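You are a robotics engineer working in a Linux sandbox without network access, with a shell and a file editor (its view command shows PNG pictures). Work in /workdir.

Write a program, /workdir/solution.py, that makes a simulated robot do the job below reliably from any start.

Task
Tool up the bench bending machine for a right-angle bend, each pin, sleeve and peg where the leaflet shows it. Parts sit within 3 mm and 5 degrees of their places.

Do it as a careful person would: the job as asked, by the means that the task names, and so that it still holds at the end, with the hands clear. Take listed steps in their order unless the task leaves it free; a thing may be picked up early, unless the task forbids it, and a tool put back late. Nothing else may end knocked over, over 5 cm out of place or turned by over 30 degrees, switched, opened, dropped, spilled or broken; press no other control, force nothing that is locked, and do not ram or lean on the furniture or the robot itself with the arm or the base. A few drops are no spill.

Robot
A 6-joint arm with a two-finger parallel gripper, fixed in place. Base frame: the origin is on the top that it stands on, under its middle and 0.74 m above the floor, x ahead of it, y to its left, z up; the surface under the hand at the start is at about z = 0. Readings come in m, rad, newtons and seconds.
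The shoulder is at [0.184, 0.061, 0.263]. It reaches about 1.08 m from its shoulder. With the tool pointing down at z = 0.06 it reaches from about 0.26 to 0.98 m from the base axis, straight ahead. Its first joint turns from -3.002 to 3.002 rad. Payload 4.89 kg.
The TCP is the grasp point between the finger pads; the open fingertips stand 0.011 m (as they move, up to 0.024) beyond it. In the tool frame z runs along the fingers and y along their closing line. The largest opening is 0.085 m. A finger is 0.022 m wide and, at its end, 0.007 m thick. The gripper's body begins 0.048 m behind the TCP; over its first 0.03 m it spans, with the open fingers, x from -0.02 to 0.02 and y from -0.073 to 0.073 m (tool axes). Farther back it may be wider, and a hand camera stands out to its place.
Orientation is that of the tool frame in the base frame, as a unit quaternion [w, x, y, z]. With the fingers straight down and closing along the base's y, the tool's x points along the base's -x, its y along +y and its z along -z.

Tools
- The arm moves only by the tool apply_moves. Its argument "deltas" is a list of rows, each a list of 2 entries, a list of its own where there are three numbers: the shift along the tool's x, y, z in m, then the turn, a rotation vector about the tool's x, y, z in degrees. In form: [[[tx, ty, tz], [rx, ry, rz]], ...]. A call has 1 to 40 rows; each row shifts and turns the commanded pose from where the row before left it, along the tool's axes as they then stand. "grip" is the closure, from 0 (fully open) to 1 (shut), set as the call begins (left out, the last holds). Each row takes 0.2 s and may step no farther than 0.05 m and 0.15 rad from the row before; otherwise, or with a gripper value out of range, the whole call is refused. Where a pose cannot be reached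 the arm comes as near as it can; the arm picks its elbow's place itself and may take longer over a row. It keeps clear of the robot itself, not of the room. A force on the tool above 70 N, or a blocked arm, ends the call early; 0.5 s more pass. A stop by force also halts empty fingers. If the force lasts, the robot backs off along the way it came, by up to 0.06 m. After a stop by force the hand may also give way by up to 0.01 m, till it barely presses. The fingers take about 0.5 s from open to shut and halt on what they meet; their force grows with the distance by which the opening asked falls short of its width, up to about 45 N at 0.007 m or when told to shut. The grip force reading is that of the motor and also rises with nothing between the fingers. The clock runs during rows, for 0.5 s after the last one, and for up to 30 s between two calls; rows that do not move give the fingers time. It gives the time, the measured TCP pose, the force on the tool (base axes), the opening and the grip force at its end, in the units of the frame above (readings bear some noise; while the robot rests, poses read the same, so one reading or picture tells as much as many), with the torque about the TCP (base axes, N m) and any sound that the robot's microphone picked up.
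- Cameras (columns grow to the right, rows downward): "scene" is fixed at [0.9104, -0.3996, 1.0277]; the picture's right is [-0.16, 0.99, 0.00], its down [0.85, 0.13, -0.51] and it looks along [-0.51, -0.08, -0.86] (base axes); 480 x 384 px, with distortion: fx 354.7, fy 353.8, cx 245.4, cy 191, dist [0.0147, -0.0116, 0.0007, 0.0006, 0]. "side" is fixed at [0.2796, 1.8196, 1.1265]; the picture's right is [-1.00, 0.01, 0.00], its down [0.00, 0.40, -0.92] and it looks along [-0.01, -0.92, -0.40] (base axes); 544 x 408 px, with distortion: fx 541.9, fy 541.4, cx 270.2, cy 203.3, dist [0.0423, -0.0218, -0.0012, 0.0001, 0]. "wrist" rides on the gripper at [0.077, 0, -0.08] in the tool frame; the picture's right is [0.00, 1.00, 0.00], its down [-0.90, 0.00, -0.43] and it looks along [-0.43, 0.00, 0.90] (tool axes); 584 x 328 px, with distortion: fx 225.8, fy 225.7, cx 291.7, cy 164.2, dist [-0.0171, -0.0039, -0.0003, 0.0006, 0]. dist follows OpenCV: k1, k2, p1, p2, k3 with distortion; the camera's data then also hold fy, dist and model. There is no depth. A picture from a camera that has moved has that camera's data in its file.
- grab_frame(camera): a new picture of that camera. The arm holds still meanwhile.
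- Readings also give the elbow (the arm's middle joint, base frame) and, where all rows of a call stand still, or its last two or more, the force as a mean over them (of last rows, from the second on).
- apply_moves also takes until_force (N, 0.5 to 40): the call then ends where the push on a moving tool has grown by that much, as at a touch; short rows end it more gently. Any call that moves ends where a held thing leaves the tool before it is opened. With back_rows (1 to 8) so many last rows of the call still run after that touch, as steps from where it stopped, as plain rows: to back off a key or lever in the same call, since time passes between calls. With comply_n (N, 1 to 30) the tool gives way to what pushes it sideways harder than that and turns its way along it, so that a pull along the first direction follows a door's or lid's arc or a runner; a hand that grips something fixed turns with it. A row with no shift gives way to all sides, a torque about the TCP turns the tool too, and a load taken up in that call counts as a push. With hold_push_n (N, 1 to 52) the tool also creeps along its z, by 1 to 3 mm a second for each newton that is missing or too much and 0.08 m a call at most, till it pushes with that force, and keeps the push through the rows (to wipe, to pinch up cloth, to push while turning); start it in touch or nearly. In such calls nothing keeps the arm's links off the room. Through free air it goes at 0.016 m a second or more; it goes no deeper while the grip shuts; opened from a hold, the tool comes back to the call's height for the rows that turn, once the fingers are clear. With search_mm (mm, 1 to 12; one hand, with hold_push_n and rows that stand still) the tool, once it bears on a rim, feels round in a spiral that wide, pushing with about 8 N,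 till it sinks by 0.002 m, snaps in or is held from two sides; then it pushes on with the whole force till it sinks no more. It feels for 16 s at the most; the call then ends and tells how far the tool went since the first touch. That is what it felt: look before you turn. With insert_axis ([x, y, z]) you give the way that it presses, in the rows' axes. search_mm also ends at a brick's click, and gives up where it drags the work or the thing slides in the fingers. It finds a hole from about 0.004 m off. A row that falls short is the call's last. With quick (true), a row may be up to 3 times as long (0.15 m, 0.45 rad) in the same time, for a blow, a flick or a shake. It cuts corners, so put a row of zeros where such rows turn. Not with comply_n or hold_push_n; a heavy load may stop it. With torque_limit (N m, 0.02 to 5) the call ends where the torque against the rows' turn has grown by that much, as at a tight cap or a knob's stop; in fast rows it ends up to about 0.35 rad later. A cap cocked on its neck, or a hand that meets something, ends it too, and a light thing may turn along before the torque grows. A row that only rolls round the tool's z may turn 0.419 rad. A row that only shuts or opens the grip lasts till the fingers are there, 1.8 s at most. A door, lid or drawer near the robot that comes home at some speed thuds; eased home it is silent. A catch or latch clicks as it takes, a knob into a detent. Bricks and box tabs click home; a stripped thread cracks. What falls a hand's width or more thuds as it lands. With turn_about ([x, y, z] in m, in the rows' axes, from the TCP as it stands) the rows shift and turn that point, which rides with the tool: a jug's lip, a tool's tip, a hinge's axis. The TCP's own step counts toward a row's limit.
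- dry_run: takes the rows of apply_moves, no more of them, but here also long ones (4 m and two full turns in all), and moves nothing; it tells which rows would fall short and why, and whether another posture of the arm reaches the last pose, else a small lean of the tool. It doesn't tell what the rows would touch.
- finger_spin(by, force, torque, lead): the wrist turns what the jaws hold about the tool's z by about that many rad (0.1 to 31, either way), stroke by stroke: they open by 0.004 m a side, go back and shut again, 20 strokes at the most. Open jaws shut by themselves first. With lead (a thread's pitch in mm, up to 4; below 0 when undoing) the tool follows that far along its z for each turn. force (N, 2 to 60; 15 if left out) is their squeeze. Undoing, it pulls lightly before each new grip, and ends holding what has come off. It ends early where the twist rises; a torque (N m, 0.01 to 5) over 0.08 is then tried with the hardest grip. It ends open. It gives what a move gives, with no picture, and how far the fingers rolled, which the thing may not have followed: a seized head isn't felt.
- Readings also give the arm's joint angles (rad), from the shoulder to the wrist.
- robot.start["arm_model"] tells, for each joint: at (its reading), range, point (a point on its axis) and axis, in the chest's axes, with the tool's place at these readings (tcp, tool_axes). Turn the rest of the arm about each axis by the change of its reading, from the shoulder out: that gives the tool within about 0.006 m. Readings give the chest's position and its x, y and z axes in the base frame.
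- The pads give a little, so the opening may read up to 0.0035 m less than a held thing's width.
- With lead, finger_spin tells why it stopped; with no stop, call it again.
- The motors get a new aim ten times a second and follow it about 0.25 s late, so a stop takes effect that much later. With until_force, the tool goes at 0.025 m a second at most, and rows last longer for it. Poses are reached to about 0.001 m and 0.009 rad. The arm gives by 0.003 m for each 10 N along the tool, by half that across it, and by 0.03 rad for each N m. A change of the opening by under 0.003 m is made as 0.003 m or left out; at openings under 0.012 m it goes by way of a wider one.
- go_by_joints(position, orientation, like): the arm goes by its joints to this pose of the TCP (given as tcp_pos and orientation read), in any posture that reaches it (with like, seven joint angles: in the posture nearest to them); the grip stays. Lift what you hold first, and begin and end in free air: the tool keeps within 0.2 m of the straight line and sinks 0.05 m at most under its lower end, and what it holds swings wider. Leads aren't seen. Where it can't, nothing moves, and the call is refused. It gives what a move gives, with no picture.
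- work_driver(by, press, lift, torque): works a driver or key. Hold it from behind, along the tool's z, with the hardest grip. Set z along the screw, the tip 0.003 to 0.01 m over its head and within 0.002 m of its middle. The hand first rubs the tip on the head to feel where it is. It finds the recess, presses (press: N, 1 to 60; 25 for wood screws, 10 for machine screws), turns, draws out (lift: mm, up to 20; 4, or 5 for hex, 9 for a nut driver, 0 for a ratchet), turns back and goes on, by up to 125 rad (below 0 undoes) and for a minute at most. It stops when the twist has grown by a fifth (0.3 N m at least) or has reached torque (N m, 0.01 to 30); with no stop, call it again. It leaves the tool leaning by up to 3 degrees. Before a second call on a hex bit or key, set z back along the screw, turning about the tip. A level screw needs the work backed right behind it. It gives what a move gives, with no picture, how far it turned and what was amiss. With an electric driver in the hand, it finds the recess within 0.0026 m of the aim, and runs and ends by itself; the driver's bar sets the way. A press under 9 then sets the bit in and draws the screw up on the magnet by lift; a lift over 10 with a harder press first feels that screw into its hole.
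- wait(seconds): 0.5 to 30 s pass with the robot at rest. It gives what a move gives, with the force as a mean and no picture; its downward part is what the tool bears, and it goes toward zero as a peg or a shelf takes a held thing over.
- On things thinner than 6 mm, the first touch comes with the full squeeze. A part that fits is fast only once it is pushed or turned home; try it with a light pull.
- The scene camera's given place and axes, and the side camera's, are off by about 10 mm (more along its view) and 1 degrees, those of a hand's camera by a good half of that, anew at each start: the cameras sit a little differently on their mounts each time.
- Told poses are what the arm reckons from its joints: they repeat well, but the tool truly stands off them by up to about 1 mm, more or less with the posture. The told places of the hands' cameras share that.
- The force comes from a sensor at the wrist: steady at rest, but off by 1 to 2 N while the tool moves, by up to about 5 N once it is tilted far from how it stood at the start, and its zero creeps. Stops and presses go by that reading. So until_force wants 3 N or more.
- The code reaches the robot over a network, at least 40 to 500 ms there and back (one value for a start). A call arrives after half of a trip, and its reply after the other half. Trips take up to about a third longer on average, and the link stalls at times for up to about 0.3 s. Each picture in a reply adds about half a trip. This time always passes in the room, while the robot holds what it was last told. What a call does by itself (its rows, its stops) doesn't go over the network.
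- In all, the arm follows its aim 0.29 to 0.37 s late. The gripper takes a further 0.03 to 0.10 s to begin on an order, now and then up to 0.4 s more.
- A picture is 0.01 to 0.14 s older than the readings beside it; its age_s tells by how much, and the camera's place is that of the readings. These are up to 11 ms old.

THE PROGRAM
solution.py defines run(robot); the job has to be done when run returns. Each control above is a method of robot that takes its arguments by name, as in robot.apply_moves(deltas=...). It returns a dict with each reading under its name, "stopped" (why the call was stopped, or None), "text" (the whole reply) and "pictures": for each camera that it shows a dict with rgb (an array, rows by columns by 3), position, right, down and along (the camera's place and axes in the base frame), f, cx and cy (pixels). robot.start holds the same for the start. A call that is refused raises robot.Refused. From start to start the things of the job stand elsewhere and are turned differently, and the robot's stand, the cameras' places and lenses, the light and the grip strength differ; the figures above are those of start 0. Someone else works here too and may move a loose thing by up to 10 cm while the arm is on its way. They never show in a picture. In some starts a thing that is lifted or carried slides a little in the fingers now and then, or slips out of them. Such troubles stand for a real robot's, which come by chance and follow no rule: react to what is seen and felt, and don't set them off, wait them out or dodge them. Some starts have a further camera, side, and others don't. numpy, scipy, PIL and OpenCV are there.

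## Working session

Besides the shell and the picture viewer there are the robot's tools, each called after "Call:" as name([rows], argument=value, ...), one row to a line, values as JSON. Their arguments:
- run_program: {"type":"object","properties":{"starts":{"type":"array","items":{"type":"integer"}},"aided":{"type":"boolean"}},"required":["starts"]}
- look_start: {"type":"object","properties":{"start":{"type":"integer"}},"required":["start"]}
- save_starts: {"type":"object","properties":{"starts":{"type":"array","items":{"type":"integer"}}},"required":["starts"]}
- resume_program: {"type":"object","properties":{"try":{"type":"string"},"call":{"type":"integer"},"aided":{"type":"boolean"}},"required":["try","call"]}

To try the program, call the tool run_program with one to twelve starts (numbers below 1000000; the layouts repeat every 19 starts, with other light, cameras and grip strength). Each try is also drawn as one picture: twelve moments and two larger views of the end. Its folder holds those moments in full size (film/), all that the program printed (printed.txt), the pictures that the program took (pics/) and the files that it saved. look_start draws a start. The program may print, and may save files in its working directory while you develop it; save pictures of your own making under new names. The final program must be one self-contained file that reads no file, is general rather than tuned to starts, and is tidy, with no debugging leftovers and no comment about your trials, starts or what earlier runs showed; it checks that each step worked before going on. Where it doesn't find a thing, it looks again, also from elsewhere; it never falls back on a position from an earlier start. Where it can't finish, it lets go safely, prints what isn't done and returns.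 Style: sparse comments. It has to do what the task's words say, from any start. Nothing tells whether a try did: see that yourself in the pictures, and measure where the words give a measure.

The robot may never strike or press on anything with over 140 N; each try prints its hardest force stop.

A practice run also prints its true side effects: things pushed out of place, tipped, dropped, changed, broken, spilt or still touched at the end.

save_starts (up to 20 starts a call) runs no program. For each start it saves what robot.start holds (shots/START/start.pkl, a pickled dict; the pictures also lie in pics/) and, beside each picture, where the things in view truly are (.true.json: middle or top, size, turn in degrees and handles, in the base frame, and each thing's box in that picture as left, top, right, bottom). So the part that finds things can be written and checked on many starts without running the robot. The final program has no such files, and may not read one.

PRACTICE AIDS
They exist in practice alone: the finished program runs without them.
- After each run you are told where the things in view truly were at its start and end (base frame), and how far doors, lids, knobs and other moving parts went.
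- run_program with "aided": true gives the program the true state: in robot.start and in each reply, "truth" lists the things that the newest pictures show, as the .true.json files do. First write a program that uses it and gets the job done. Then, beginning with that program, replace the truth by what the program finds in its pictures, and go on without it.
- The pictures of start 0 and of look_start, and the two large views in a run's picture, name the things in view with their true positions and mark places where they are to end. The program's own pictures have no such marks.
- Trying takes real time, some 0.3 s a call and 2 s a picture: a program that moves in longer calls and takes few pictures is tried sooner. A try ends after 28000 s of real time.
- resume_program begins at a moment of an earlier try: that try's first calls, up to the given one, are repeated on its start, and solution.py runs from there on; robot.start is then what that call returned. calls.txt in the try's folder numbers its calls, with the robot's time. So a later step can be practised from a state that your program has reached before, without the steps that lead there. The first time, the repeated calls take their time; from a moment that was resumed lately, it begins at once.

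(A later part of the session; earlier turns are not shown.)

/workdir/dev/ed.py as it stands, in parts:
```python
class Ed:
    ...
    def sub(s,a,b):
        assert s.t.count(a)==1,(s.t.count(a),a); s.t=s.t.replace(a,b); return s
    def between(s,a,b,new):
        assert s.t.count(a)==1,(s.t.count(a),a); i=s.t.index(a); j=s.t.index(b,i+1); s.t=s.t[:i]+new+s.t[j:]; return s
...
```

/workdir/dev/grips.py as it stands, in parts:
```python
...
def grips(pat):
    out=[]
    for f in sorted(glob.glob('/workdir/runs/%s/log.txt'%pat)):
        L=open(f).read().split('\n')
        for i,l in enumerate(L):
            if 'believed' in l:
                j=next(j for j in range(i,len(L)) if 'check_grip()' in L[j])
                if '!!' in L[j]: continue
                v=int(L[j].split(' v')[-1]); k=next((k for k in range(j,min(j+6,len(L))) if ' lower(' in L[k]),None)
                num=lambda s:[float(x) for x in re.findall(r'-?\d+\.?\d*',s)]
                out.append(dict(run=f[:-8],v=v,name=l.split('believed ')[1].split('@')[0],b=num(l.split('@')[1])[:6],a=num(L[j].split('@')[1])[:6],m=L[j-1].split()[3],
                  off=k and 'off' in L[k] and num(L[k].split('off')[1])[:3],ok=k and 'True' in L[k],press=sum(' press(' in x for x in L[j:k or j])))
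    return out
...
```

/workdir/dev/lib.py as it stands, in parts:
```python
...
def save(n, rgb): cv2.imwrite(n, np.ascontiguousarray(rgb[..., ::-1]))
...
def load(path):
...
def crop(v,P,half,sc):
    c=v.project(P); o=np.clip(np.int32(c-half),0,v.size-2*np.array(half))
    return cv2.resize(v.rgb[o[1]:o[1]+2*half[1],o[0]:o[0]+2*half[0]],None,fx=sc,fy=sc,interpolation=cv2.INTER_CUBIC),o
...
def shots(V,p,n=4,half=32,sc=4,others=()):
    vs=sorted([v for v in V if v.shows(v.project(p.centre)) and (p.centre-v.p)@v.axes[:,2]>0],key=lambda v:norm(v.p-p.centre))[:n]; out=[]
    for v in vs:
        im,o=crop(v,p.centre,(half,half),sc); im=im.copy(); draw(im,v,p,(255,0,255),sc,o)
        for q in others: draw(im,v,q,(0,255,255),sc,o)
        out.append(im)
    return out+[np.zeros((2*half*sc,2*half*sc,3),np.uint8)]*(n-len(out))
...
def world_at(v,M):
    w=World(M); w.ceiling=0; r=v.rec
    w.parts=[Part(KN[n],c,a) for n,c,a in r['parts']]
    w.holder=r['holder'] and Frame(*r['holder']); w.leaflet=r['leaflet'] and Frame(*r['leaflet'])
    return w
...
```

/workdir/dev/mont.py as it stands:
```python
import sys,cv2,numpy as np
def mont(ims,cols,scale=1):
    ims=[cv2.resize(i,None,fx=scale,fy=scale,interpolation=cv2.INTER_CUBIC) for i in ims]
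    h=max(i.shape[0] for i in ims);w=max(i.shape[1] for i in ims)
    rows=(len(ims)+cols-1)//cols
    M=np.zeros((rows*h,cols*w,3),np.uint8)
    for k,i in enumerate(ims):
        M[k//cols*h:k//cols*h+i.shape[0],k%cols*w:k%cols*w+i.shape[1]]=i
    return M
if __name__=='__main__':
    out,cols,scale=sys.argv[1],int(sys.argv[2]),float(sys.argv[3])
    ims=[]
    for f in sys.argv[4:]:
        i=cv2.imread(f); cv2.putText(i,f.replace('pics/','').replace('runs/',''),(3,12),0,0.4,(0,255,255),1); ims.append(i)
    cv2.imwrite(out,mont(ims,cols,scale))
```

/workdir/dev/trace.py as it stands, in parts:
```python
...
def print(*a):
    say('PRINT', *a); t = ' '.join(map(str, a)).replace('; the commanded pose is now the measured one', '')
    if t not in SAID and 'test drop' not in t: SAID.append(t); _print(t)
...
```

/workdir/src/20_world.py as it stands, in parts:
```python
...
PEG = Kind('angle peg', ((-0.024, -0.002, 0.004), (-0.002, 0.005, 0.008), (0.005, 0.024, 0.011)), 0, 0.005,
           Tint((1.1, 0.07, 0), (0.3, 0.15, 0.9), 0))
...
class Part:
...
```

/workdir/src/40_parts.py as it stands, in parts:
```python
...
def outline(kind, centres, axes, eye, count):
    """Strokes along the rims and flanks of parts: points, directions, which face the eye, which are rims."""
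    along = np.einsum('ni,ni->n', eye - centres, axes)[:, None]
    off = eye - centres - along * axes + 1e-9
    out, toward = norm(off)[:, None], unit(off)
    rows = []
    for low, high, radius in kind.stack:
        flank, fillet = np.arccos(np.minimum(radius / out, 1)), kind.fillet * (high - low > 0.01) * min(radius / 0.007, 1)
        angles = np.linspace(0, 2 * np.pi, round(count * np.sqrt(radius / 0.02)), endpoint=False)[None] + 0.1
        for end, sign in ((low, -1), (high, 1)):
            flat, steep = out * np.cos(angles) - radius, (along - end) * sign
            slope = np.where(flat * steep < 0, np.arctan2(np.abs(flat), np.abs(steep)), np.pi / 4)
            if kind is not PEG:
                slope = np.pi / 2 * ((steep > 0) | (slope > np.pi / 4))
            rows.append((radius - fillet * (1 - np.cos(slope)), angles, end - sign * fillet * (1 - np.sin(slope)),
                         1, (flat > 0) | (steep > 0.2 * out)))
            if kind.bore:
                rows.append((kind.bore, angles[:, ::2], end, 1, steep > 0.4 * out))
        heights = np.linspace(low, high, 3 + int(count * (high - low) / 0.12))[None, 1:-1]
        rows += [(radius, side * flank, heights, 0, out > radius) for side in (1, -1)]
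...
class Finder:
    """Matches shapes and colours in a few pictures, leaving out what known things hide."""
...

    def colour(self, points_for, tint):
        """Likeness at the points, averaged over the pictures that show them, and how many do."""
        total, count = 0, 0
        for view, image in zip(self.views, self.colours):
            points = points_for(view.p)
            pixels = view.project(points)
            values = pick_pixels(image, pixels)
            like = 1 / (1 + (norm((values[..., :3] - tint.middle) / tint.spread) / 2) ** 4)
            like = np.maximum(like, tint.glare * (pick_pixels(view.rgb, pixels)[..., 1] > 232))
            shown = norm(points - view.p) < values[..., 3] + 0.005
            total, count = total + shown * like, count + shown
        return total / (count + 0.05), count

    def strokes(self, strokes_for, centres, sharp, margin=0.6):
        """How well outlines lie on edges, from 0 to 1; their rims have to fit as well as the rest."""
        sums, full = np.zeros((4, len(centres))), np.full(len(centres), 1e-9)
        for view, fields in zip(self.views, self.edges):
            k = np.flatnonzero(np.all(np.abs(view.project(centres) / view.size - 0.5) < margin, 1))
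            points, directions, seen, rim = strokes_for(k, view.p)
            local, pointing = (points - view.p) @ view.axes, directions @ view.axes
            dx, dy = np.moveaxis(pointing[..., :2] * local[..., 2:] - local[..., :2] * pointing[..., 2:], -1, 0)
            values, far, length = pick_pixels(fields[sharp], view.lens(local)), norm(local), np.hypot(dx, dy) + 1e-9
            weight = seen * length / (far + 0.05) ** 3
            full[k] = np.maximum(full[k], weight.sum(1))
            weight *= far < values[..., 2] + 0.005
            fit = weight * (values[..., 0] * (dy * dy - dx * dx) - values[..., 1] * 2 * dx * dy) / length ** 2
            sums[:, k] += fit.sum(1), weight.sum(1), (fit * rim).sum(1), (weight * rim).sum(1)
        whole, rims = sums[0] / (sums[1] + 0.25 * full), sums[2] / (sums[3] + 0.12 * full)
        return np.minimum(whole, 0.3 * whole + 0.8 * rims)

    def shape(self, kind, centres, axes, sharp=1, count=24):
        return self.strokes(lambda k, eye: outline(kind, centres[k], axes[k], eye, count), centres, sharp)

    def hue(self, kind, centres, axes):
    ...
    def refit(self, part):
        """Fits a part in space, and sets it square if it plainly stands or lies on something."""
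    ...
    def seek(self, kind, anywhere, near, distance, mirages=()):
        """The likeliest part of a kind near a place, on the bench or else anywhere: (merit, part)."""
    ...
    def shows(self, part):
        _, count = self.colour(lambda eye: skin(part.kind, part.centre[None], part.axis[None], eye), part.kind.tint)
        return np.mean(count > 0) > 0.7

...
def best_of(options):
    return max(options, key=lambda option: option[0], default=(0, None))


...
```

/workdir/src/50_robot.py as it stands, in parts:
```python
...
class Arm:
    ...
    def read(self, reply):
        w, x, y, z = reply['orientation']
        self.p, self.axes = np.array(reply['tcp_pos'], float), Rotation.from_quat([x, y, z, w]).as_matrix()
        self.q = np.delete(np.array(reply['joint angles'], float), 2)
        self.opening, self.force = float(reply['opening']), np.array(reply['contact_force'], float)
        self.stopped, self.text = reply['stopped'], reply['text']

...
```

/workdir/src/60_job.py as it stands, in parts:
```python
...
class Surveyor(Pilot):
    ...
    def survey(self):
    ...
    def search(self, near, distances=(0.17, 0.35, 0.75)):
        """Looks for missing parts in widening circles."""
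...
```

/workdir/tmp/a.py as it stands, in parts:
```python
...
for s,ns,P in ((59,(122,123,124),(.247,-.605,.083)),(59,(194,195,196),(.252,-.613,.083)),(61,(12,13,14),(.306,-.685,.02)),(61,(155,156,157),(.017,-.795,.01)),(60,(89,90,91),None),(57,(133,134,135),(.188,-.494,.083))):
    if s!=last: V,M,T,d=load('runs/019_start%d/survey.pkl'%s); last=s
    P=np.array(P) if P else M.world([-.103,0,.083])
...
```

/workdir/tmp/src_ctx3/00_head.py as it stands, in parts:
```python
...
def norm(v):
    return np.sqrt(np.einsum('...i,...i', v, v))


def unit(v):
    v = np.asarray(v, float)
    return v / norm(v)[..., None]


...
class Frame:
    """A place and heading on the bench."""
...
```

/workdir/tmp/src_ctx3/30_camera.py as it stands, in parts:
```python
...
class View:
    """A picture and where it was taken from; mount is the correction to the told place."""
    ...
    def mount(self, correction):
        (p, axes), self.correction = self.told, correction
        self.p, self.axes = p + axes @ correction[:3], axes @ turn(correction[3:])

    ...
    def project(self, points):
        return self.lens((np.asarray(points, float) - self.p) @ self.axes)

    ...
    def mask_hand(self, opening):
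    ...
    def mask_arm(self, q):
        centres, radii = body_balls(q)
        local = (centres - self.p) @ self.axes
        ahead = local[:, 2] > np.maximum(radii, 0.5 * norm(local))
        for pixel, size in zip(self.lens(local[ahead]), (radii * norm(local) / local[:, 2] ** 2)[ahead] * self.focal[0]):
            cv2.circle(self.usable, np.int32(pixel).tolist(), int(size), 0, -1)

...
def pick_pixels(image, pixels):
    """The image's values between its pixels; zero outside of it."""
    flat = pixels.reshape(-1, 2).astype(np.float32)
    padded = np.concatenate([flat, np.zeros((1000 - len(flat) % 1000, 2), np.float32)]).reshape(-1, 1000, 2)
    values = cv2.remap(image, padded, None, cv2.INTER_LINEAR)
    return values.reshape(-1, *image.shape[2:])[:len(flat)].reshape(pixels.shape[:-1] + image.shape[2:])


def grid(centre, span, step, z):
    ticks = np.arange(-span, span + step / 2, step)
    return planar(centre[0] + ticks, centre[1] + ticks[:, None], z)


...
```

```bash
cd /workdir && cat dev/lib.py dev/trace.py dev/drops.py dev/ed.py dev/build.sh; ls runs | tail -40; ls dev tmp | head -100
```

```text
import glob, sys, pickle, json, time
sys.path.insert(0,'/workdir/dev')
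for _f in sorted(glob.glob('/workdir/src/[0-9]*.py')): exec(compile(open(_f).read(),_f,'exec'))
from mont import mont
def save(n, rgb): cv2.imwrite(n, np.ascontiguousarray(rgb[..., ::-1]))
np.set_printoptions(precision=4,suppress=True,linewidth=170)
def load(path):
    d=pickle.load(open(path,'rb')); V=[]
    for r in d['rec']:
        if r['picture']['rgb'].ndim<3: r['picture']['rgb']=cv2.imdecode(r['picture']['rgb'],1)
        v=View(r['picture']); v.mount(d['mount']); v.mask_hand(r['opening']); v.q=r['q']; v.mask_arm(v.q); v.rec=r; V.append(v)
    T={}
    for r in [d]+d['rec']:
        for t in r['truth'] or []: T.setdefault((t['name'],tuple(t['centre'])),t)
    return V,Frame(*d['machine']),list(T.values()),d
NAMES={'hardened pin':PIN,'stop sleeve':STOP,'bright roller':ROLLER,'large former':FORMER,'angle peg':PEG}
SV=[0,1,2,3,4,5,6,7,8,9,10,11,12,13,14,15,16,17,18,19,25,31]
def lines(im,v,P,col,sc,off=(0,0)):
    P=np.asarray(P); ok=((P-v.p)@v.axes[:,2])>0.03
    if ok.sum()>1: cv2.polylines(im,[np.int32(((v.project(P[ok])-off+.5)*sc-.5)*16)],False,col,1,cv2.LINE_AA,4)
def boxl(im,v,F,lo,hi,col,sc,off=(0,0)):
    P=np.array([[x,y,z] for x in (lo[0],hi[0]) for y in (lo[1],hi[1]) for z in (lo[2],hi[2])])
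    for i in range(8):
        for b in (1,2,4):
            if i&b==0: lines(im,v,F.world(np.linspace(P[i],P[i|b],20)),col,sc,off)
def crop(v,P,half,sc):
    c=v.project(P); o=np.clip(np.int32(c-half),0,v.size-2*np.array(half))
    return cv2.resize(v.rgb[o[1]:o[1]+2*half[1],o[0]:o[0]+2*half[0]],None,fx=sc,fy=sc,interpolation=cv2.INTER_CUBIC),o
def true_part(t):
    yaw,tilt=np.radians(t['yaw']),np.radians(t['tilt'])
    ax=UP if t['tilt']<45 else -UP if t['tilt']>135 else np.array([np.sin(yaw),-np.cos(yaw),0])*(-1 if t['centre'][1]>.5 else 1)
    return Part(NAMES[t['name']],t['centre'],ax)
def true_world(M,T):
    w=World(M); w.ceiling=0; seen=[]
    for t in T:
        if t['name'] in NAMES:
            if all(norm(p.centre-t['centre'])>.005 for p in w.parts): w.parts.append(true_part(t))
        elif t['name']=='pin holder': w.holder=Frame(*t['centre'][:2],np.radians(t['yaw']))
        elif t['name']=='leaflet':
            f=Frame(*t['centre'][:2],np.radians(t['yaw'])); w.leaflet=Frame(*f.world([0,-.0965,0])[:2],f.yaw)
    return w
def draw(im,v,p,col,sc=1,off=(0,0)):
    P,D,seen,_=outline(p.kind,p.centre[None],p.axis[None],v.p,28)
    for a,b in zip(P[0][seen[0]],D[0][seen[0]]): lines(im,v,[a-.001*b,a+.001*b],col,sc,off)
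def shots(V,p,n=4,half=32,sc=4,others=()):
    vs=sorted([v for v in V if v.shows(v.project(p.centre)) and (p.centre-v.p)@v.axes[:,2]>0],key=lambda v:norm(v.p-p.centre))[:n]; out=[]
    for v in vs:
        im,o=crop(v,p.centre,(half,half),sc); im=im.copy(); draw(im,v,p,(255,0,255),sc,o)
        for q in others: draw(im,v,q,(0,255,255),sc,o)
        out.append(im)
    return out+[np.zeros((2*half*sc,2*half*sc,3),np.uint8)]*(n-len(out))
def err(p,parts):
    if p is None: return 'none'
    t=min([q for q in parts if q.kind is p.kind],key=lambda q:norm(q.centre-p.centre))
    c=p.axis@t.axis
    return '%.1f/%d'%(norm(t.centre-p.centre)*1000,np.degrees(np.arccos(min(1,abs(c) if p.kind is not PEG or abs(t.axis[2])<.5 else c))))
KN={k.name:k for k in KINDS}
def world_at(v,M):
    w=World(M); w.ceiling=0; r=v.rec
    w.parts=[Part(KN[n],c,a) for n,c,a in r['parts']]
    w.holder=r['holder'] and Frame(*r['holder']); w.leaflet=r['leaflet'] and Frame(*r['leaflet'])
    return w
def fmt(p): return 'None' if p is None else '%s@%s ax%s'%(p.kind.name[-6:],(p.centre*1000).round(1),p.axis.round(2))


# ==== development tracing (not part of the final program)
import pickle, time, traceback
np.set_printoptions(precision=3, suppress=True, linewidth=170)
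LOG = []; REC = []; T0 = time.time()
def say(*a):
    LOG.append('%4d ' % (time.time() - T0) + ' '.join(str(x) for x in a))
def short(x):
    if isinstance(x, Part): return '%s@%s ax%s' % (x.kind.name[-6:], (x.centre * 1000).round(1), x.axis.round(2))
    if isinstance(x, Kind): return x.name
    if isinstance(x, Slot): return x.kind.name + ' ' + x.name
    if isinstance(x, Frame): return 'F%s %.1f' % ((x.origin[:2] * 1000).round(1), np.degrees(x.yaw))
    if isinstance(x, (Grasp, Place)): return 'cost %.1f lean %d %s' % (x.cost, np.degrees(np.arcsin(x.way[0][1][2, 0])), 'F' * int(x.entry[4] < 0))
    if isinstance(x, View): return 'v%d' % getattr(x, 'n', -1)
    if isinstance(x, (list, tuple)): return '[' + ', '.join(short(y) for y in x) + ']'
    if isinstance(x, (float, np.floating)): return '%.4g' % x
    if isinstance(x, np.ndarray) and x.size > 6: return 'arr%s' % (x.shape,)
    return str(x)
DEPTH = [0]; JOB = [None]
def wrap(cls, name, after=None, enter=False):
    f = getattr(cls, name)
    def g(self, *a, **k):
        if isinstance(self, Pilot): JOB[0] = self
        head = ' ' * DEPTH[0] + name + '(' + ', '.join(short(x) for x in list(a) + list(k.values())) + ')'
        if enter: say(head)
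        DEPTH[0] += 1
        try: r = f(self, *a, **k)
        except Exception as e:
            DEPTH[0] -= 1; say(head, '!!', repr(e)[:150]); raise
        DEPTH[0] -= 1
        if not enter or r is not None: say(head if not enter else ' ' * DEPTH[0] + name, '->', short(r), after(self, *a) if after else '')
        return r
    setattr(cls, name, g)
for n in ('seek', 'leaflet', 'holder'): wrap(Finder, n)
for n in ('advance', 'search', 'examine', 'inspect', 'put', 'set_down', 'verify', 'approach'): wrap(Job, n, enter=True)
for n in ('pick', 'press_home', 'forget_moved', 'look_at', 'flip_wrist', 'rise'): wrap(Job, n, lambda s, *a: 'p%s o%.4f' % ((s.arm.p * 1000).round(1), s.arm.opening))
wrap(Job, 'confirm_machine'); Job.confirm_machine = (lambda f: lambda s, g: bool(f(s, g)))(Surveyor.confirm_machine)
_cg = Job.check_grip
def check_grip(self, d):
    say(' ' * DEPTH[0] + 'believed', short(self.held), 'o%.4f' % self.arm.opening); return _cg(self, d)
Job.check_grip = check_grip
wrap(Job, 'check_grip', lambda s, d: short(s.held) + ' v%d' % (len(REC) - 1))
wrap(Job, 'lower', lambda s, pl, d: 'off %s f%s' % (((s.arm.p - pl.way[-1][0]) * 1000).round(1), s.arm.force.round(0)))
wrap(Arm, 'press', lambda s, *a: 'p%s f%s %s' % ((s.p * 1000).round(1), s.force.round(0), (s.stopped or '')[:90]))
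_follow = Arm.follow
def follow(self, *a, **k):
    r = _follow(self, *a, **k)
    if not r: say(' ' * DEPTH[0] + 'follow stopped', (self.p * 1000).round(1), (self.stopped or 'REACH %s' % self.q)[:110])
    return r
Arm.follow = follow
_merit = Finder.merit
def merit(self, part):
    m = _merit(self, part)
    import sys
    who = sys._getframe(1).f_code.co_name
    if who in ('verify', 'inspect', 'misses', 'in_hand') and (who != 'misses' or m < 0.2): say(' ' * DEPTH[0] + 'merit', who, '%.2f' % m, short(part))
    return m
Finder.merit = merit
_print = print; SAID = []
def print(*a):
    say('PRINT', *a); t = ' '.join(map(str, a)).replace('; the commanded pose is now the measured one', '')
    if t not in SAID and 'test drop' not in t: SAID.append(t); _print(t)
_init = View.__init__
def init(self, picture):
    _init(self, picture); self.picture = picture
View.__init__ = init
_snap = Pilot.snap
def snap(self):
    v = _snap(self); v.n = len(REC); w = self.world
    REC.append(dict(picture=dict(v.picture, rgb=cv2.imencode('.png', v.rgb)[1]), q=self.arm.q, p=self.arm.p, axes=self.arm.axes, opening=self.arm.opening, truth=TRUTH[0],
                    held=self.held and (self.held.kind.name, self.held.centre, self.held.axis), parts=[(p.kind.name, p.centre, p.axis) for p in w.parts],
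                    holder=w.holder and (*w.holder.origin[:2], w.holder.yaw), leaflet=w.leaflet and (*w.leaflet.origin[:2], w.leaflet.yaw)))
    return v
Pilot.snap = snap
_run = run
TRUTH = [None]; LATEST = {}
def true_loose(kind):
    return [(np.array(t['centre']), t['tilt']) for r in REC[-6:] for t in r['truth'] or [] if t['name'].endswith(kind.name)]
_ex = Job.examine
def examine(self, part):
    r = _ex(self, part); T = true_loose(part.kind)
    if T:
        c, tilt = min(T[::-1], key=lambda t: norm(t[0] - (r or part).centre))
        say(' ' * DEPTH[0] + 'TRUTH', 'found' if r else 'rejected', 'err %.1f' % (1000 * norm(c - (r or part).centre)), part.kind.name, 'local', (self.world.machine.local(c) * 1000).round(), 'tilt', tilt, 'v%d' % (len(REC) - 1))
    return r
Job.examine = examine
class Spy:
    def __init__(s, r): s.r = r
    def __getattr__(s, n): return getattr(s.r, n)
    def grab_frame(s, **k):
        reply = s.r.grab_frame(**k); TRUTH[0] = reply.get('truth'); return reply
def run(robot):
    robot = Spy(robot)
    try: _run(robot)
    except Exception: print(traceback.format_exc()[-900:])
    finally:
        job = JOB[0]; m = job.world.machine
        print('cpu', round(time.process_time()), 'views', len(REC), 'machine', short(m))
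        open('log.txt', 'w').write('\n'.join(LOG) + '\n')
        pickle.dump(dict(rec=REC, mount=job.mount, machine=(*m.origin[:2], m.yaw), truth=None, bench=job.bench), open('survey.pkl', 'wb'))


# ==== development only: let parts fall on purpose, by opening the fingers, to practise the recovery
_travel = Job.travel; DROPS = {}; DRNG = np.random.default_rng()
def travel(self, goal):
    key = len(self.open_slots()) if self.held else None
    if self.held and DROPS.get(key, 0) < 1 and forward(goal)[0][2] > 0.11:
        DROPS[key] = DROPS.get(key, 0) + 1
        path = self.route(self.posture(), goal)
        poses = [pose for a, b in zip(path, path[1:]) for pose in poses_along(a, b)]
        self.arm.follow(poses[:max(1, round(DRNG.uniform(0.35, 1) * len(poses)))])
        say('TEST DROP at', (self.world.machine.local(self.held.moved(*self.arm.aim).centre) * 1000).round())
        self.arm.grip(self.held.span + 0.004); self.arm.grip(0)
        raise Trouble('test drop')
    return _travel(self, goal)
Job.travel = travel
class Ed:
    def __init__(s,p): s.p='/workdir/'+p; s.t=open(s.p).read()
    def sub(s,a,b):
        assert s.t.count(a)==1,(s.t.count(a),a); s.t=s.t.replace(a,b); return s
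    def between(s,a,b,new):
        assert s.t.count(a)==1,(s.t.count(a),a); i=s.t.index(a); j=s.t.index(b,i+1); s.t=s.t[:i]+new+s.t[j:]; return s
    def save(s): open(s.p,'w').write(s.t)
#!/bin/bash
cd /workdir; cat src/[0-9]*.py "$@" > solution.py; python3 -m py_compile solution.py && wc -l solution.py
013_start18
013_start31
014_start2
014_start6
015_start10
015_start11
015_start12
015_start14
015_start16
015_start18
015_start4
015_start5
016_start11
016_start4
017_start38
017_start39
017_start40
017_start41
017_start43
017_start44
017_start45
017_start46
017_start47
017_start48
018_start42
018_start49
018_start50
018_start51
018_start52
018_start53
018_start54
018_start55
018_start56
018_start67
019_start57
019_start58
019_start59
019_start60
019_start61
019_start62
dev:
base.py
build.sh
cam.py
col.py
cover.py
drops.py
ed.py
end.py
feas.py
findm.py
fit.py
fit2.py
fit3.py
geo.py
grips.py
kin.py
leafs.py
lib.py
mont.py
recal.py
t_aided.py
t_survey.py
trace.py
x1.py
x2.py
x3.py
x4.py
x5.py
x6.py

tmp:
a.png
a.py
a1.py
a10.py
a11.py
a12.py
a13.py
a14.py
a15.py
a16.py
a17.py
a2.py
a3.py
a4.py
a5.py
a6.py
a7.py
a8.py
a9.py
b.png
b.py
c.py
c1.txt
c2.txt
f1.txt
f2.txt
leafref.png
m.png
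mach.pkl
o1
o2
src_before_job
src_ctx3
sv0.pkl
sv1.pkl
sv10.pkl
sv11.pkl
sv12.pkl
sv13.pkl
sv14.pkl
sv15.pkl
sv16.pkl
sv17.pkl
sv18.pkl
sv19.pkl
sv2.pkl
sv25.pkl
sv3.pkl
sv31.pkl
sv4.pkl
sv5.pkl
sv6.pkl
sv7.pkl
sv8.pkl
sv9.pkl
worlds.pkl
```

View /workdir/tmp/a.png

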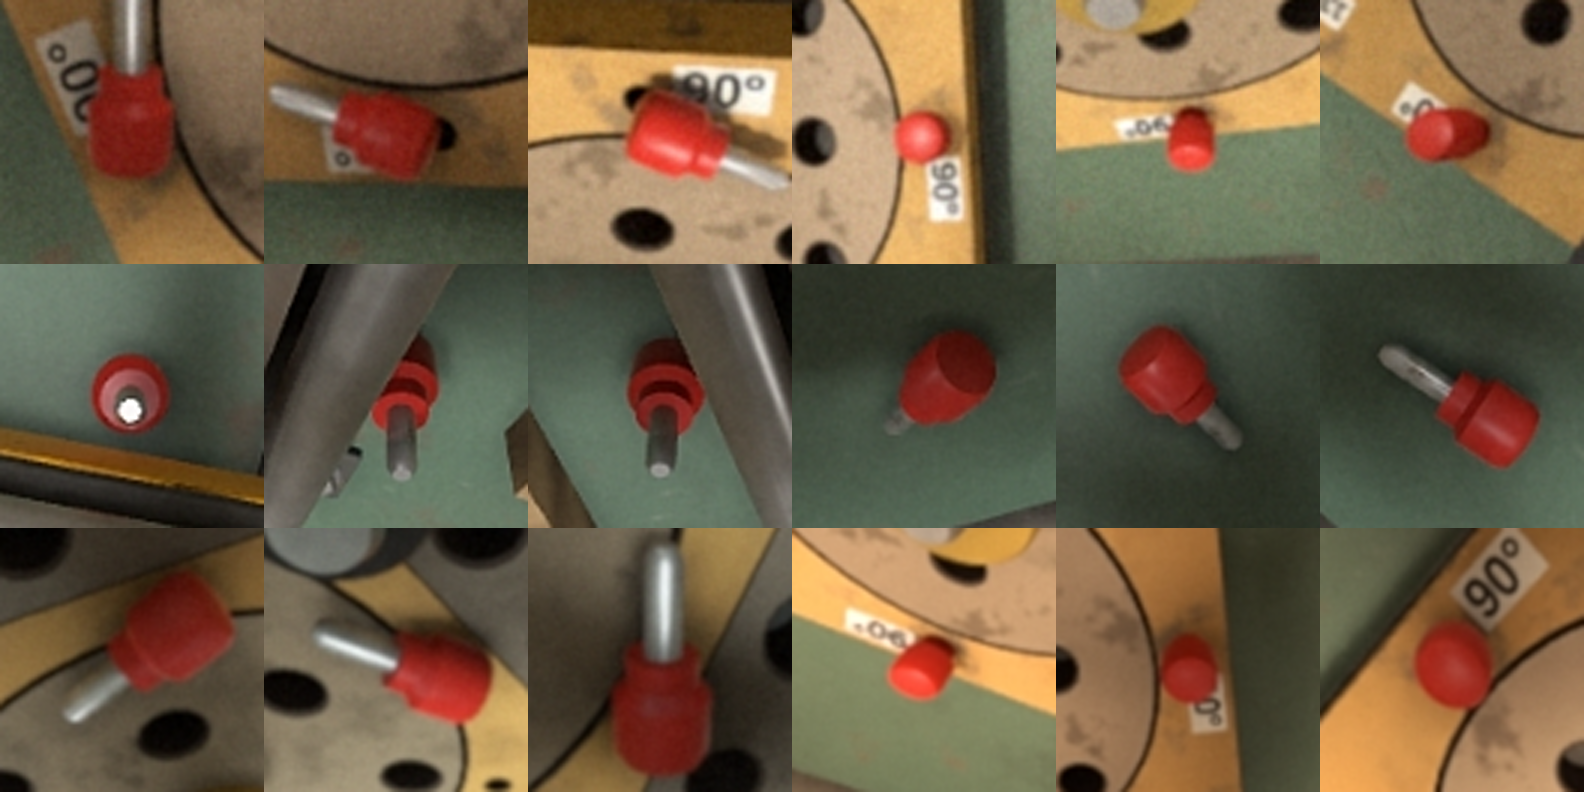

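```bash
cd /workdir && cp -r src tmp/src_ctx4 && export OMP_NUM_THREADS=1 OPENBLAS_NUM_THREADS=1 && cat > tmp/pegset.py <<'E'
exec(open('dev/lib.py').read())
import re
S=[]
for run in sorted(glob.glob('runs/01[5-9]_*')):
    try: L=open(run+'/log.txt').read().split('\n')
    except: continue
    d=None
    for i,l in enumerate(L):
        m=re.search(r'examine\(le peg@\[(.*?)\] ax\[(.*?)\]',l)
        if m and '->' not in l:
            for l2 in L[i+1:i+6]:
                if 'look_at' in l2:
                    vs=[int(x) for x in re.findall(r'v(\d+)',l2.split('->')[1])]; break
            d=d or pickle.load(open(run+'/survey.pkl','rb'))
            if not vs: continue
            c,a=[np.array(x.split(),float) for x in m.groups()]
            rec=[d['rec'][k] for k in vs]
            for r in rec:
                if r['picture']['rgb'].ndim==3: r['picture']['rgb']=cv2.imencode('.png',r['picture']['rgb'])[1]
            S.append(dict(name=run[5:].replace('_start','/')+' v%d'%vs[0],rec=rec,mount=d['mount'],machine=d['machine'],bench=d['bench'],c=c/1000,a=a))
print(len(S)); print([s['name'] for s in S])
pickle.dump(S,open('tmp/pegset.pkl','wb'))
E
python3 tmp/pegset.py
```

```text
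Traceback (most recent call last):
  File "/workdir/tmp/pegset.py", line 14, in <module>
    d=d or pickle.load(open(run+'/survey.pkl','rb'))
                       ~~~~^^^^^^^^^^^^^^^^^^^^^^^^
FileNotFoundError: [Errno 2] No such file or directory: 'runs/016_start11/survey.pkl'
```

```bash
cd /workdir && export OMP_NUM_THREADS=1 OPENBLAS_NUM_THREADS=1 && sed -i "s/runs\/01\[5-9\]_\*/runs\/01[7-9]_*/" tmp/pegset.py && python3 tmp/pegset.py; df -h /workdir | tail -1
```

```text
/dev/vda        252G  3.6G   78G   5% /Traceback (most recent call last):
  File "/workdir/tmp/pegset.py", line 13, in <module>
    vs=[int(x) for x in re.findall(r'v(\d+)',l2.split('->')[1])]; break
                                             ~~~~~~~~~~~~~~^^^
IndexError: list index out of range
```

```bash
cd /workdir && export OMP_NUM_THREADS=1 OPENBLAS_NUM_THREADS=1 && sed -i "s/l2.split('->')\[1\]/l2.split('->')[-1]/" tmp/pegset.py && python3 tmp/pegset.py; grep -h 'look_at.*!!' runs/01[7-9]*/log.txt | cut -c1-200
```

```text
30
['017/48 v12', '018/42 v12', '018/42 v45', '018/42 v53', '018/49 v12', '018/55 v51', '018/67 v12', '018/67 v118', '018/67 v141', '019/57 v103', '019/57 v108', '019/57 v116', '019/57 v121', '019/58 v114', '019/58 v120', '019/59 v122', '019/59 v131', '019/59 v161', '019/60 v89', '019/60 v99', '019/61 v12', '019/61 v101', '019/61 v109', '019/61 v115', '019/61 v155', '019/61 v176', '019/61 v186', '019/61 v224', '019/61 v232', '019/62 v129']
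```

```bash
cd /workdir && export OMP_NUM_THREADS=1 OPENBLAS_NUM_THREADS=1 && cat > tmp/e1.py <<'E'
import sys; sys.path.insert(0,'dev')
from ed import Ed
e=Ed('src/40_parts.py')
e.sub("""        flank, fillet = np.arccos(np.minimum(radius / out, 1)), kind.fillet * (high - low > 0.01) * min(radius / 0.007, 1)
""","""        flank = np.arccos(np.minimum(radius / out, 1))
""")
e.sub("""            flat, steep = out * np.cos(angles) - radius, (along - end) * sign
""","""            fillet = kind.fillet * (abs(end) == kind.stack[-1][1]) * min(radius / 0.007, 1)
            flat, steep = out * np.cos(angles) - radius, (along - end) * sign
""")
e.between("    def colour(self, points_for, tint):","    def strokes(",'''    def likeness(self, k, points, tint):
        """How like the tint the points look in picture k, and which of them it shows."""
        view = self.views[k]
        pixels = view.project(points)
        values = pick_pixels(self.colours[k], pixels)
        like = 1 / (1 + (norm((values[..., :3] - tint.middle) / tint.spread) / 2) ** 4)
        like = np.maximum(like, tint.glare * (pick_pixels(view.rgb, pixels)[..., 1] > 232))
        return like, norm(points - view.p) < values[..., 3] + 0.005

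    def colour(self, points_for, tint):
        """Likeness at the points, averaged over the pictures that show them, and how many do."""
        total, count = 0, 0
        for k, view in enumerate(self.views):
            like, shown = self.likeness(k, points_for(view.p), tint)
            total, count = total + shown * like, count + shown
        return total / (count + 0.05), count

    def red_overlap(self, centres, axes):
        """How well the red patch in the pictures coincides with the head and collar of pegs, from 0 to 1."""
        u, v, _ = grid((0, 0), 0.02, 0.0032, 0).reshape(-1, 3).T
        heads, sums = centres + 0.012 * axes, np.zeros((2, len(centres)))
        for k, view in enumerate(self.views):
            n = np.flatnonzero(view.shows(view.project(heads)))
            sight = heads[n] - view.p
            across = unit(np.cross(sight, axes[n]) + 1e-9)
            ahead = np.cross(across, unit(sight))
            sin, cos = (np.abs(np.einsum('ni,ni->n', way, axes[n]))[:, None] for way in (ahead, unit(sight)))
            inside = False
            for low, high, radius in PEG.stack[1:]:
                bulge = cos * np.sqrt(np.maximum(radius ** 2 - v ** 2, 0))
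                inside |= (np.abs(v) < radius) & (u > (low - 0.012) * sin - bulge) & (u < (high - 0.012) * sin + bulge)
            like, shown = self.likeness(k, heads[n, None] + u[:, None] * ahead[:, None] + v[:, None] * across[:, None], PEG.tint)
            red = np.clip(3 * like - 1.3, 0, 1)
            sums[:, n] += np.sum([red * inside, np.maximum(red, inside & shown)], 2) / (1e3 * norm(sight) ** 2)
        return sums[0] / (sums[1] + 0.001)

''')
e.sub("""        return self.strokes(lambda k, eye: outline(kind, centres[k], axes[k], eye, count), centres, sharp)
""","""        fit = self.strokes(lambda k, eye: outline(kind, centres[k], axes[k], eye, count), centres, sharp)
        return (fit + 0.15) * self.red_overlap(centres, axes) ** 2 if kind is PEG else fit
""")
e.save()
E
python3 tmp/e1.py && cat > tmp/pegtest.py <<'E'
exec(open('dev/lib.py').read())
S=pickle.load(open('tmp/pegset.pkl','rb'))
def views(s):
    V=[]
    for r in s['rec']:
        if r['picture']['rgb'].ndim<3: r['picture']['rgb']=cv2.imdecode(r['picture']['rgb'],1)
        v=View(r['picture']); v.mount(s['mount']); v.mask_hand(r['opening']); v.mask_arm(r['q']); v.rec=r; V.append(v)
    return V
ims=[]
for s in S:
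    V=views(s); M=Frame(*s['machine']); w=world_at(V[0],M); w.parts=[p for p in w.parts if p.kind is not PEG]
    f=Finder(V,w,s['bench']); p=Part(PEG,s['c'],s['a']); t0=time.time()
    a=f.refit(p); b=f.seek(PEG,True,p.centre,0.05); m,q=best_of([a,b])
    T=[t for r in s['rec'] for t in r['truth'] or [] if t['name']=='angle peg']
    print(s['name'],'%.2f %.2f iou %.2f'%(a[0],b[0],f.red_overlap(q.centre[None],q.axis[None])[0]),'z %.1f tilt %d'%(q.centre[2]*1000,np.degrees(np.arccos(q.axis[2]))),T and 'err %.1f tilt %d'%(1000*norm(q.centre-T[-1]['centre']),T[-1]['tilt']),'%.1fs'%(time.time()-t0))
    ims+=shots(V,q,2,36,2)
rows=[np.hstack(ims[i:i+10]) for i in range(0,60,10)]
save('tmp/a.png',np.vstack(rows))
E
python3 tmp/pegtest.py
```

```text
017/48 v12 0.13 0.13 iou 0.58 z 25.5 tilt 179 [] 0.9s
018/42 v12 0.10 0.10 iou 0.53 z 25.1 tilt 178 [] 0.8s
018/42 v45 0.27 0.20 iou 0.85 z 11.0 tilt 90 [] 1.8s
018/42 v53 0.33 0.32 iou 0.82 z 11.0 tilt 90 [] 1.8s
018/49 v12 0.30 0.32 iou 0.76 z 29.4 tilt 2 [] 1.1s
018/55 v51 0.40 0.40 iou 0.89 z 11.0 tilt 90 [] 1.6s
018/67 v12 0.12 0.12 iou 0.58 z 25.2 tilt 179 [] 1.0s
018/67 v118 0.21 0.22 iou 0.71 z 11.0 tilt 90 [] 1.2s
018/67 v141 0.14 0.10 iou 0.60 z 11.0 tilt 90 [] 1.1s
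019/57 v103 0.07 0.00 iou 0.41 z 74.0 tilt 0 [] 0.7s
019/57 v108 0.11 0.11 iou 0.53 z 74.0 tilt 0 [] 1.4s
019/57 v116 0.11 0.11 iou 0.54 z 97.4 tilt 174 [] 1.2s
019/57 v121 0.18 0.17 iou 0.67 z 71.1 tilt 10 [] 1.3s
019/58 v114 0.15 0.10 iou 0.63 z 11.0 tilt 90 [] 1.4s
019/58 v120 0.29 0.29 iou 0.82 z 11.0 tilt 90 [] 1.5s
019/59 v122 0.17 0.17 iou 0.69 z 74.0 tilt 0 [] 1.3s
019/59 v131 0.15 0.20 iou 0.76 z 80.8 tilt 84 [] 1.6s
019/59 v161 0.18 0.18 iou 0.66 z 24.0 tilt 180 [] 1.1s
019/60 v89 0.13 0.12 iou 0.65 z 83.0 tilt 90 err 0.9 tilt 90 2.0s
019/60 v99 0.30 0.30 iou 0.87 z 8.6 tilt 77 err 1.4 tilt 76 1.9s
019/61 v12 0.16 0.16 iou 0.77 z 24.0 tilt 180 err 1.2 tilt 180 2.0s
019/61 v101 0.26 0.26 iou 0.75 z 11.0 tilt 90 err 0.5 tilt 90 1.7s
019/61 v109 0.23 0.23 iou 0.78 z 11.0 tilt 90 err 0.7 tilt 90 1.6s
019/61 v115 0.32 0.32 iou 0.81 z 11.0 tilt 90 err 0.4 tilt 90 1.8s
019/61 v155 0.13 0.00 iou 0.70 z 21.3 tilt 140 err 20.3 tilt 76 0.5s
019/61 v176 0.00 0.00 iou 0.04 z 33.4 tilt 40 err 37.6 tilt 76 0.4s
019/61 v186 0.00 0.00 iou 0.10 z 23.9 tilt 42 err 28.8 tilt 76 0.4s
019/61 v224 0.13 0.00 iou 0.74 z 21.8 tilt 135 err 23.0 tilt 76 0.5s
019/61 v232 0.00 0.00 iou 0.21 z 33.2 tilt 25 err 35.1 tilt 76 0.5s
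019/62 v129 0.25 0.25 iou 0.80 z 80.9 tilt 78 [] 1.5s
```

View /workdir/tmp/a.png

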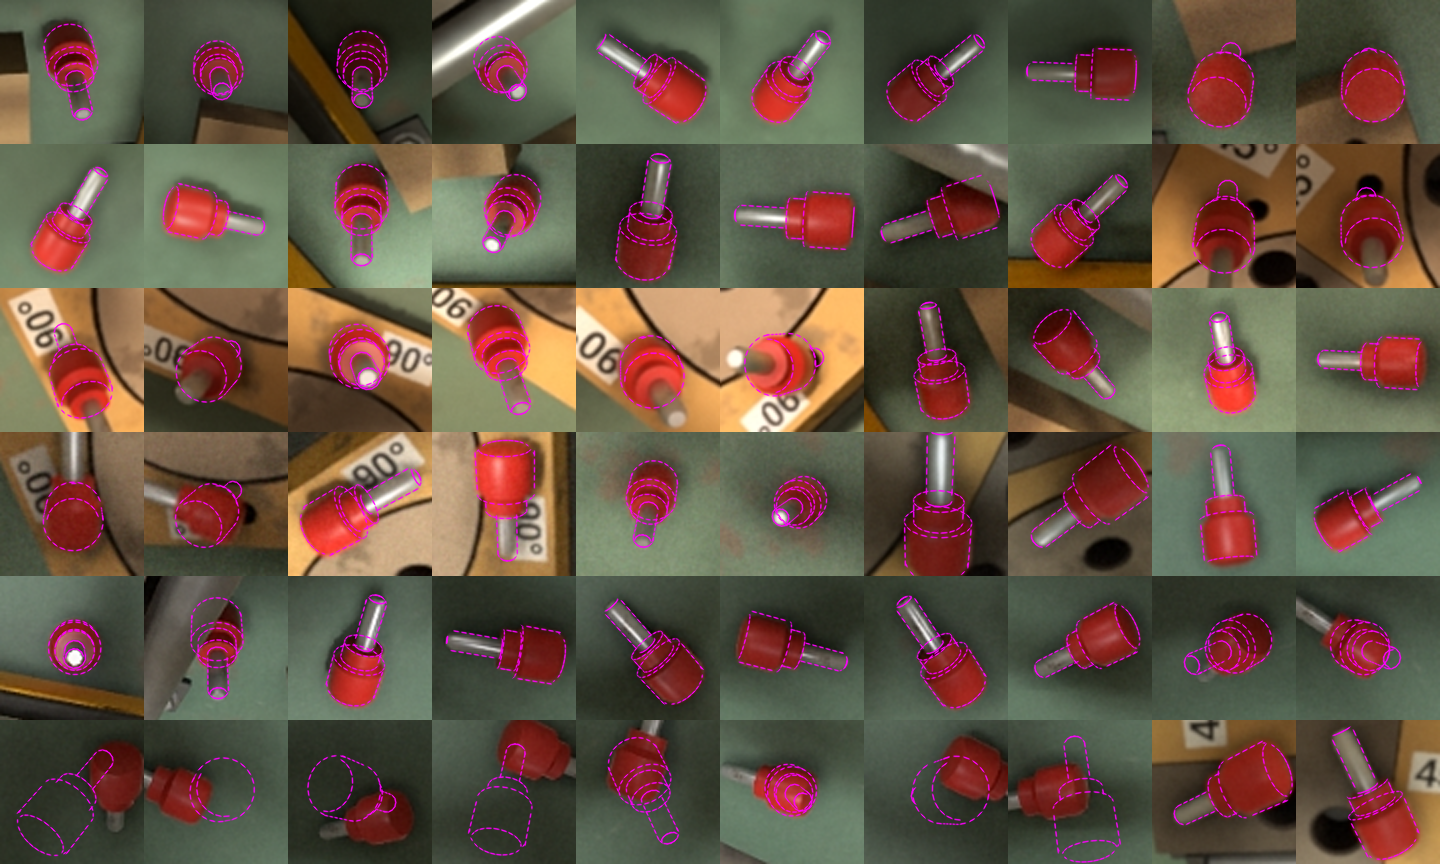

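```bash
cd /workdir && export OMP_NUM_THREADS=1 OPENBLAS_NUM_THREADS=1 && cat > tmp/a.py <<'E'
exec(open('tmp/pegtest.py').read().split('ims=[]')[0])
ims=[]
for i in (0,1,6,8,9,10,12,13,15,17,18,29):
    s=S[i]; V=views(s); v=V[0]; p=Part(PEG,s['c'],s['a'])
    im,o=crop(v,p.centre+.01*p.axis,(32,32),2)
    t=(v.tints-s['bench'])[o[1]:o[1]+64,o[0]:o[0]+64]
    def g(x): return cv2.resize(np.repeat(np.uint8(np.clip(x,0,1)*255)[...,None],3,2),None,fx=2,fy=2,interpolation=0)
    like=1/(1+(norm((t-PEG.tint.middle)/PEG.tint.spread)/2)**4)
    r=t[...,0]+np.minimum(t[...,1],0)*.8
    ims.append(np.vstack([im,g(like),g(t[...,0]/2),g(r/2),g((r-.4)/.2)]))
    print(s['name'],s['bench'].round(2),np.percentile(r[r>.5],[20,50,90]).round(2))
save('tmp/a.png',np.hstack(ims))
E
python3 tmp/a.py
```

```text
017/48 v12 [-0.12 -0.21  4.79] [0.77 1.06 1.34]
018/42 v12 [-0.15 -0.23  4.82] [0.75 1.01 1.24]
018/67 v12 [-0.13 -0.21  5.01] [0.82 1.17 1.39]
018/67 v141 [-0.13 -0.21  5.01] [0.92 1.26 1.36]
019/57 v103 [-0.03 -0.28  4.8 ] [0.77 1.13 1.34]
019/57 v108 [-0.03 -0.28  4.8 ] [0.73 1.06 1.27]
019/57 v121 [-0.03 -0.28  4.8 ] [0.77 1.1  1.37]
019/58 v114 [-0.08 -0.25  4.83] [0.84 1.14 1.37]
019/59 v122 [-0.1  -0.22  4.8 ] [0.91 1.24 1.34]
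019/59 v161 [-0.1  -0.22  4.8 ] [0.81 1.16 1.35]
019/60 v89 [-0.19 -0.17  4.81] [0.88 1.17 1.27]
019/62 v129 [-0.13 -0.24  4.79] [0.94 1.23 1.32]
```

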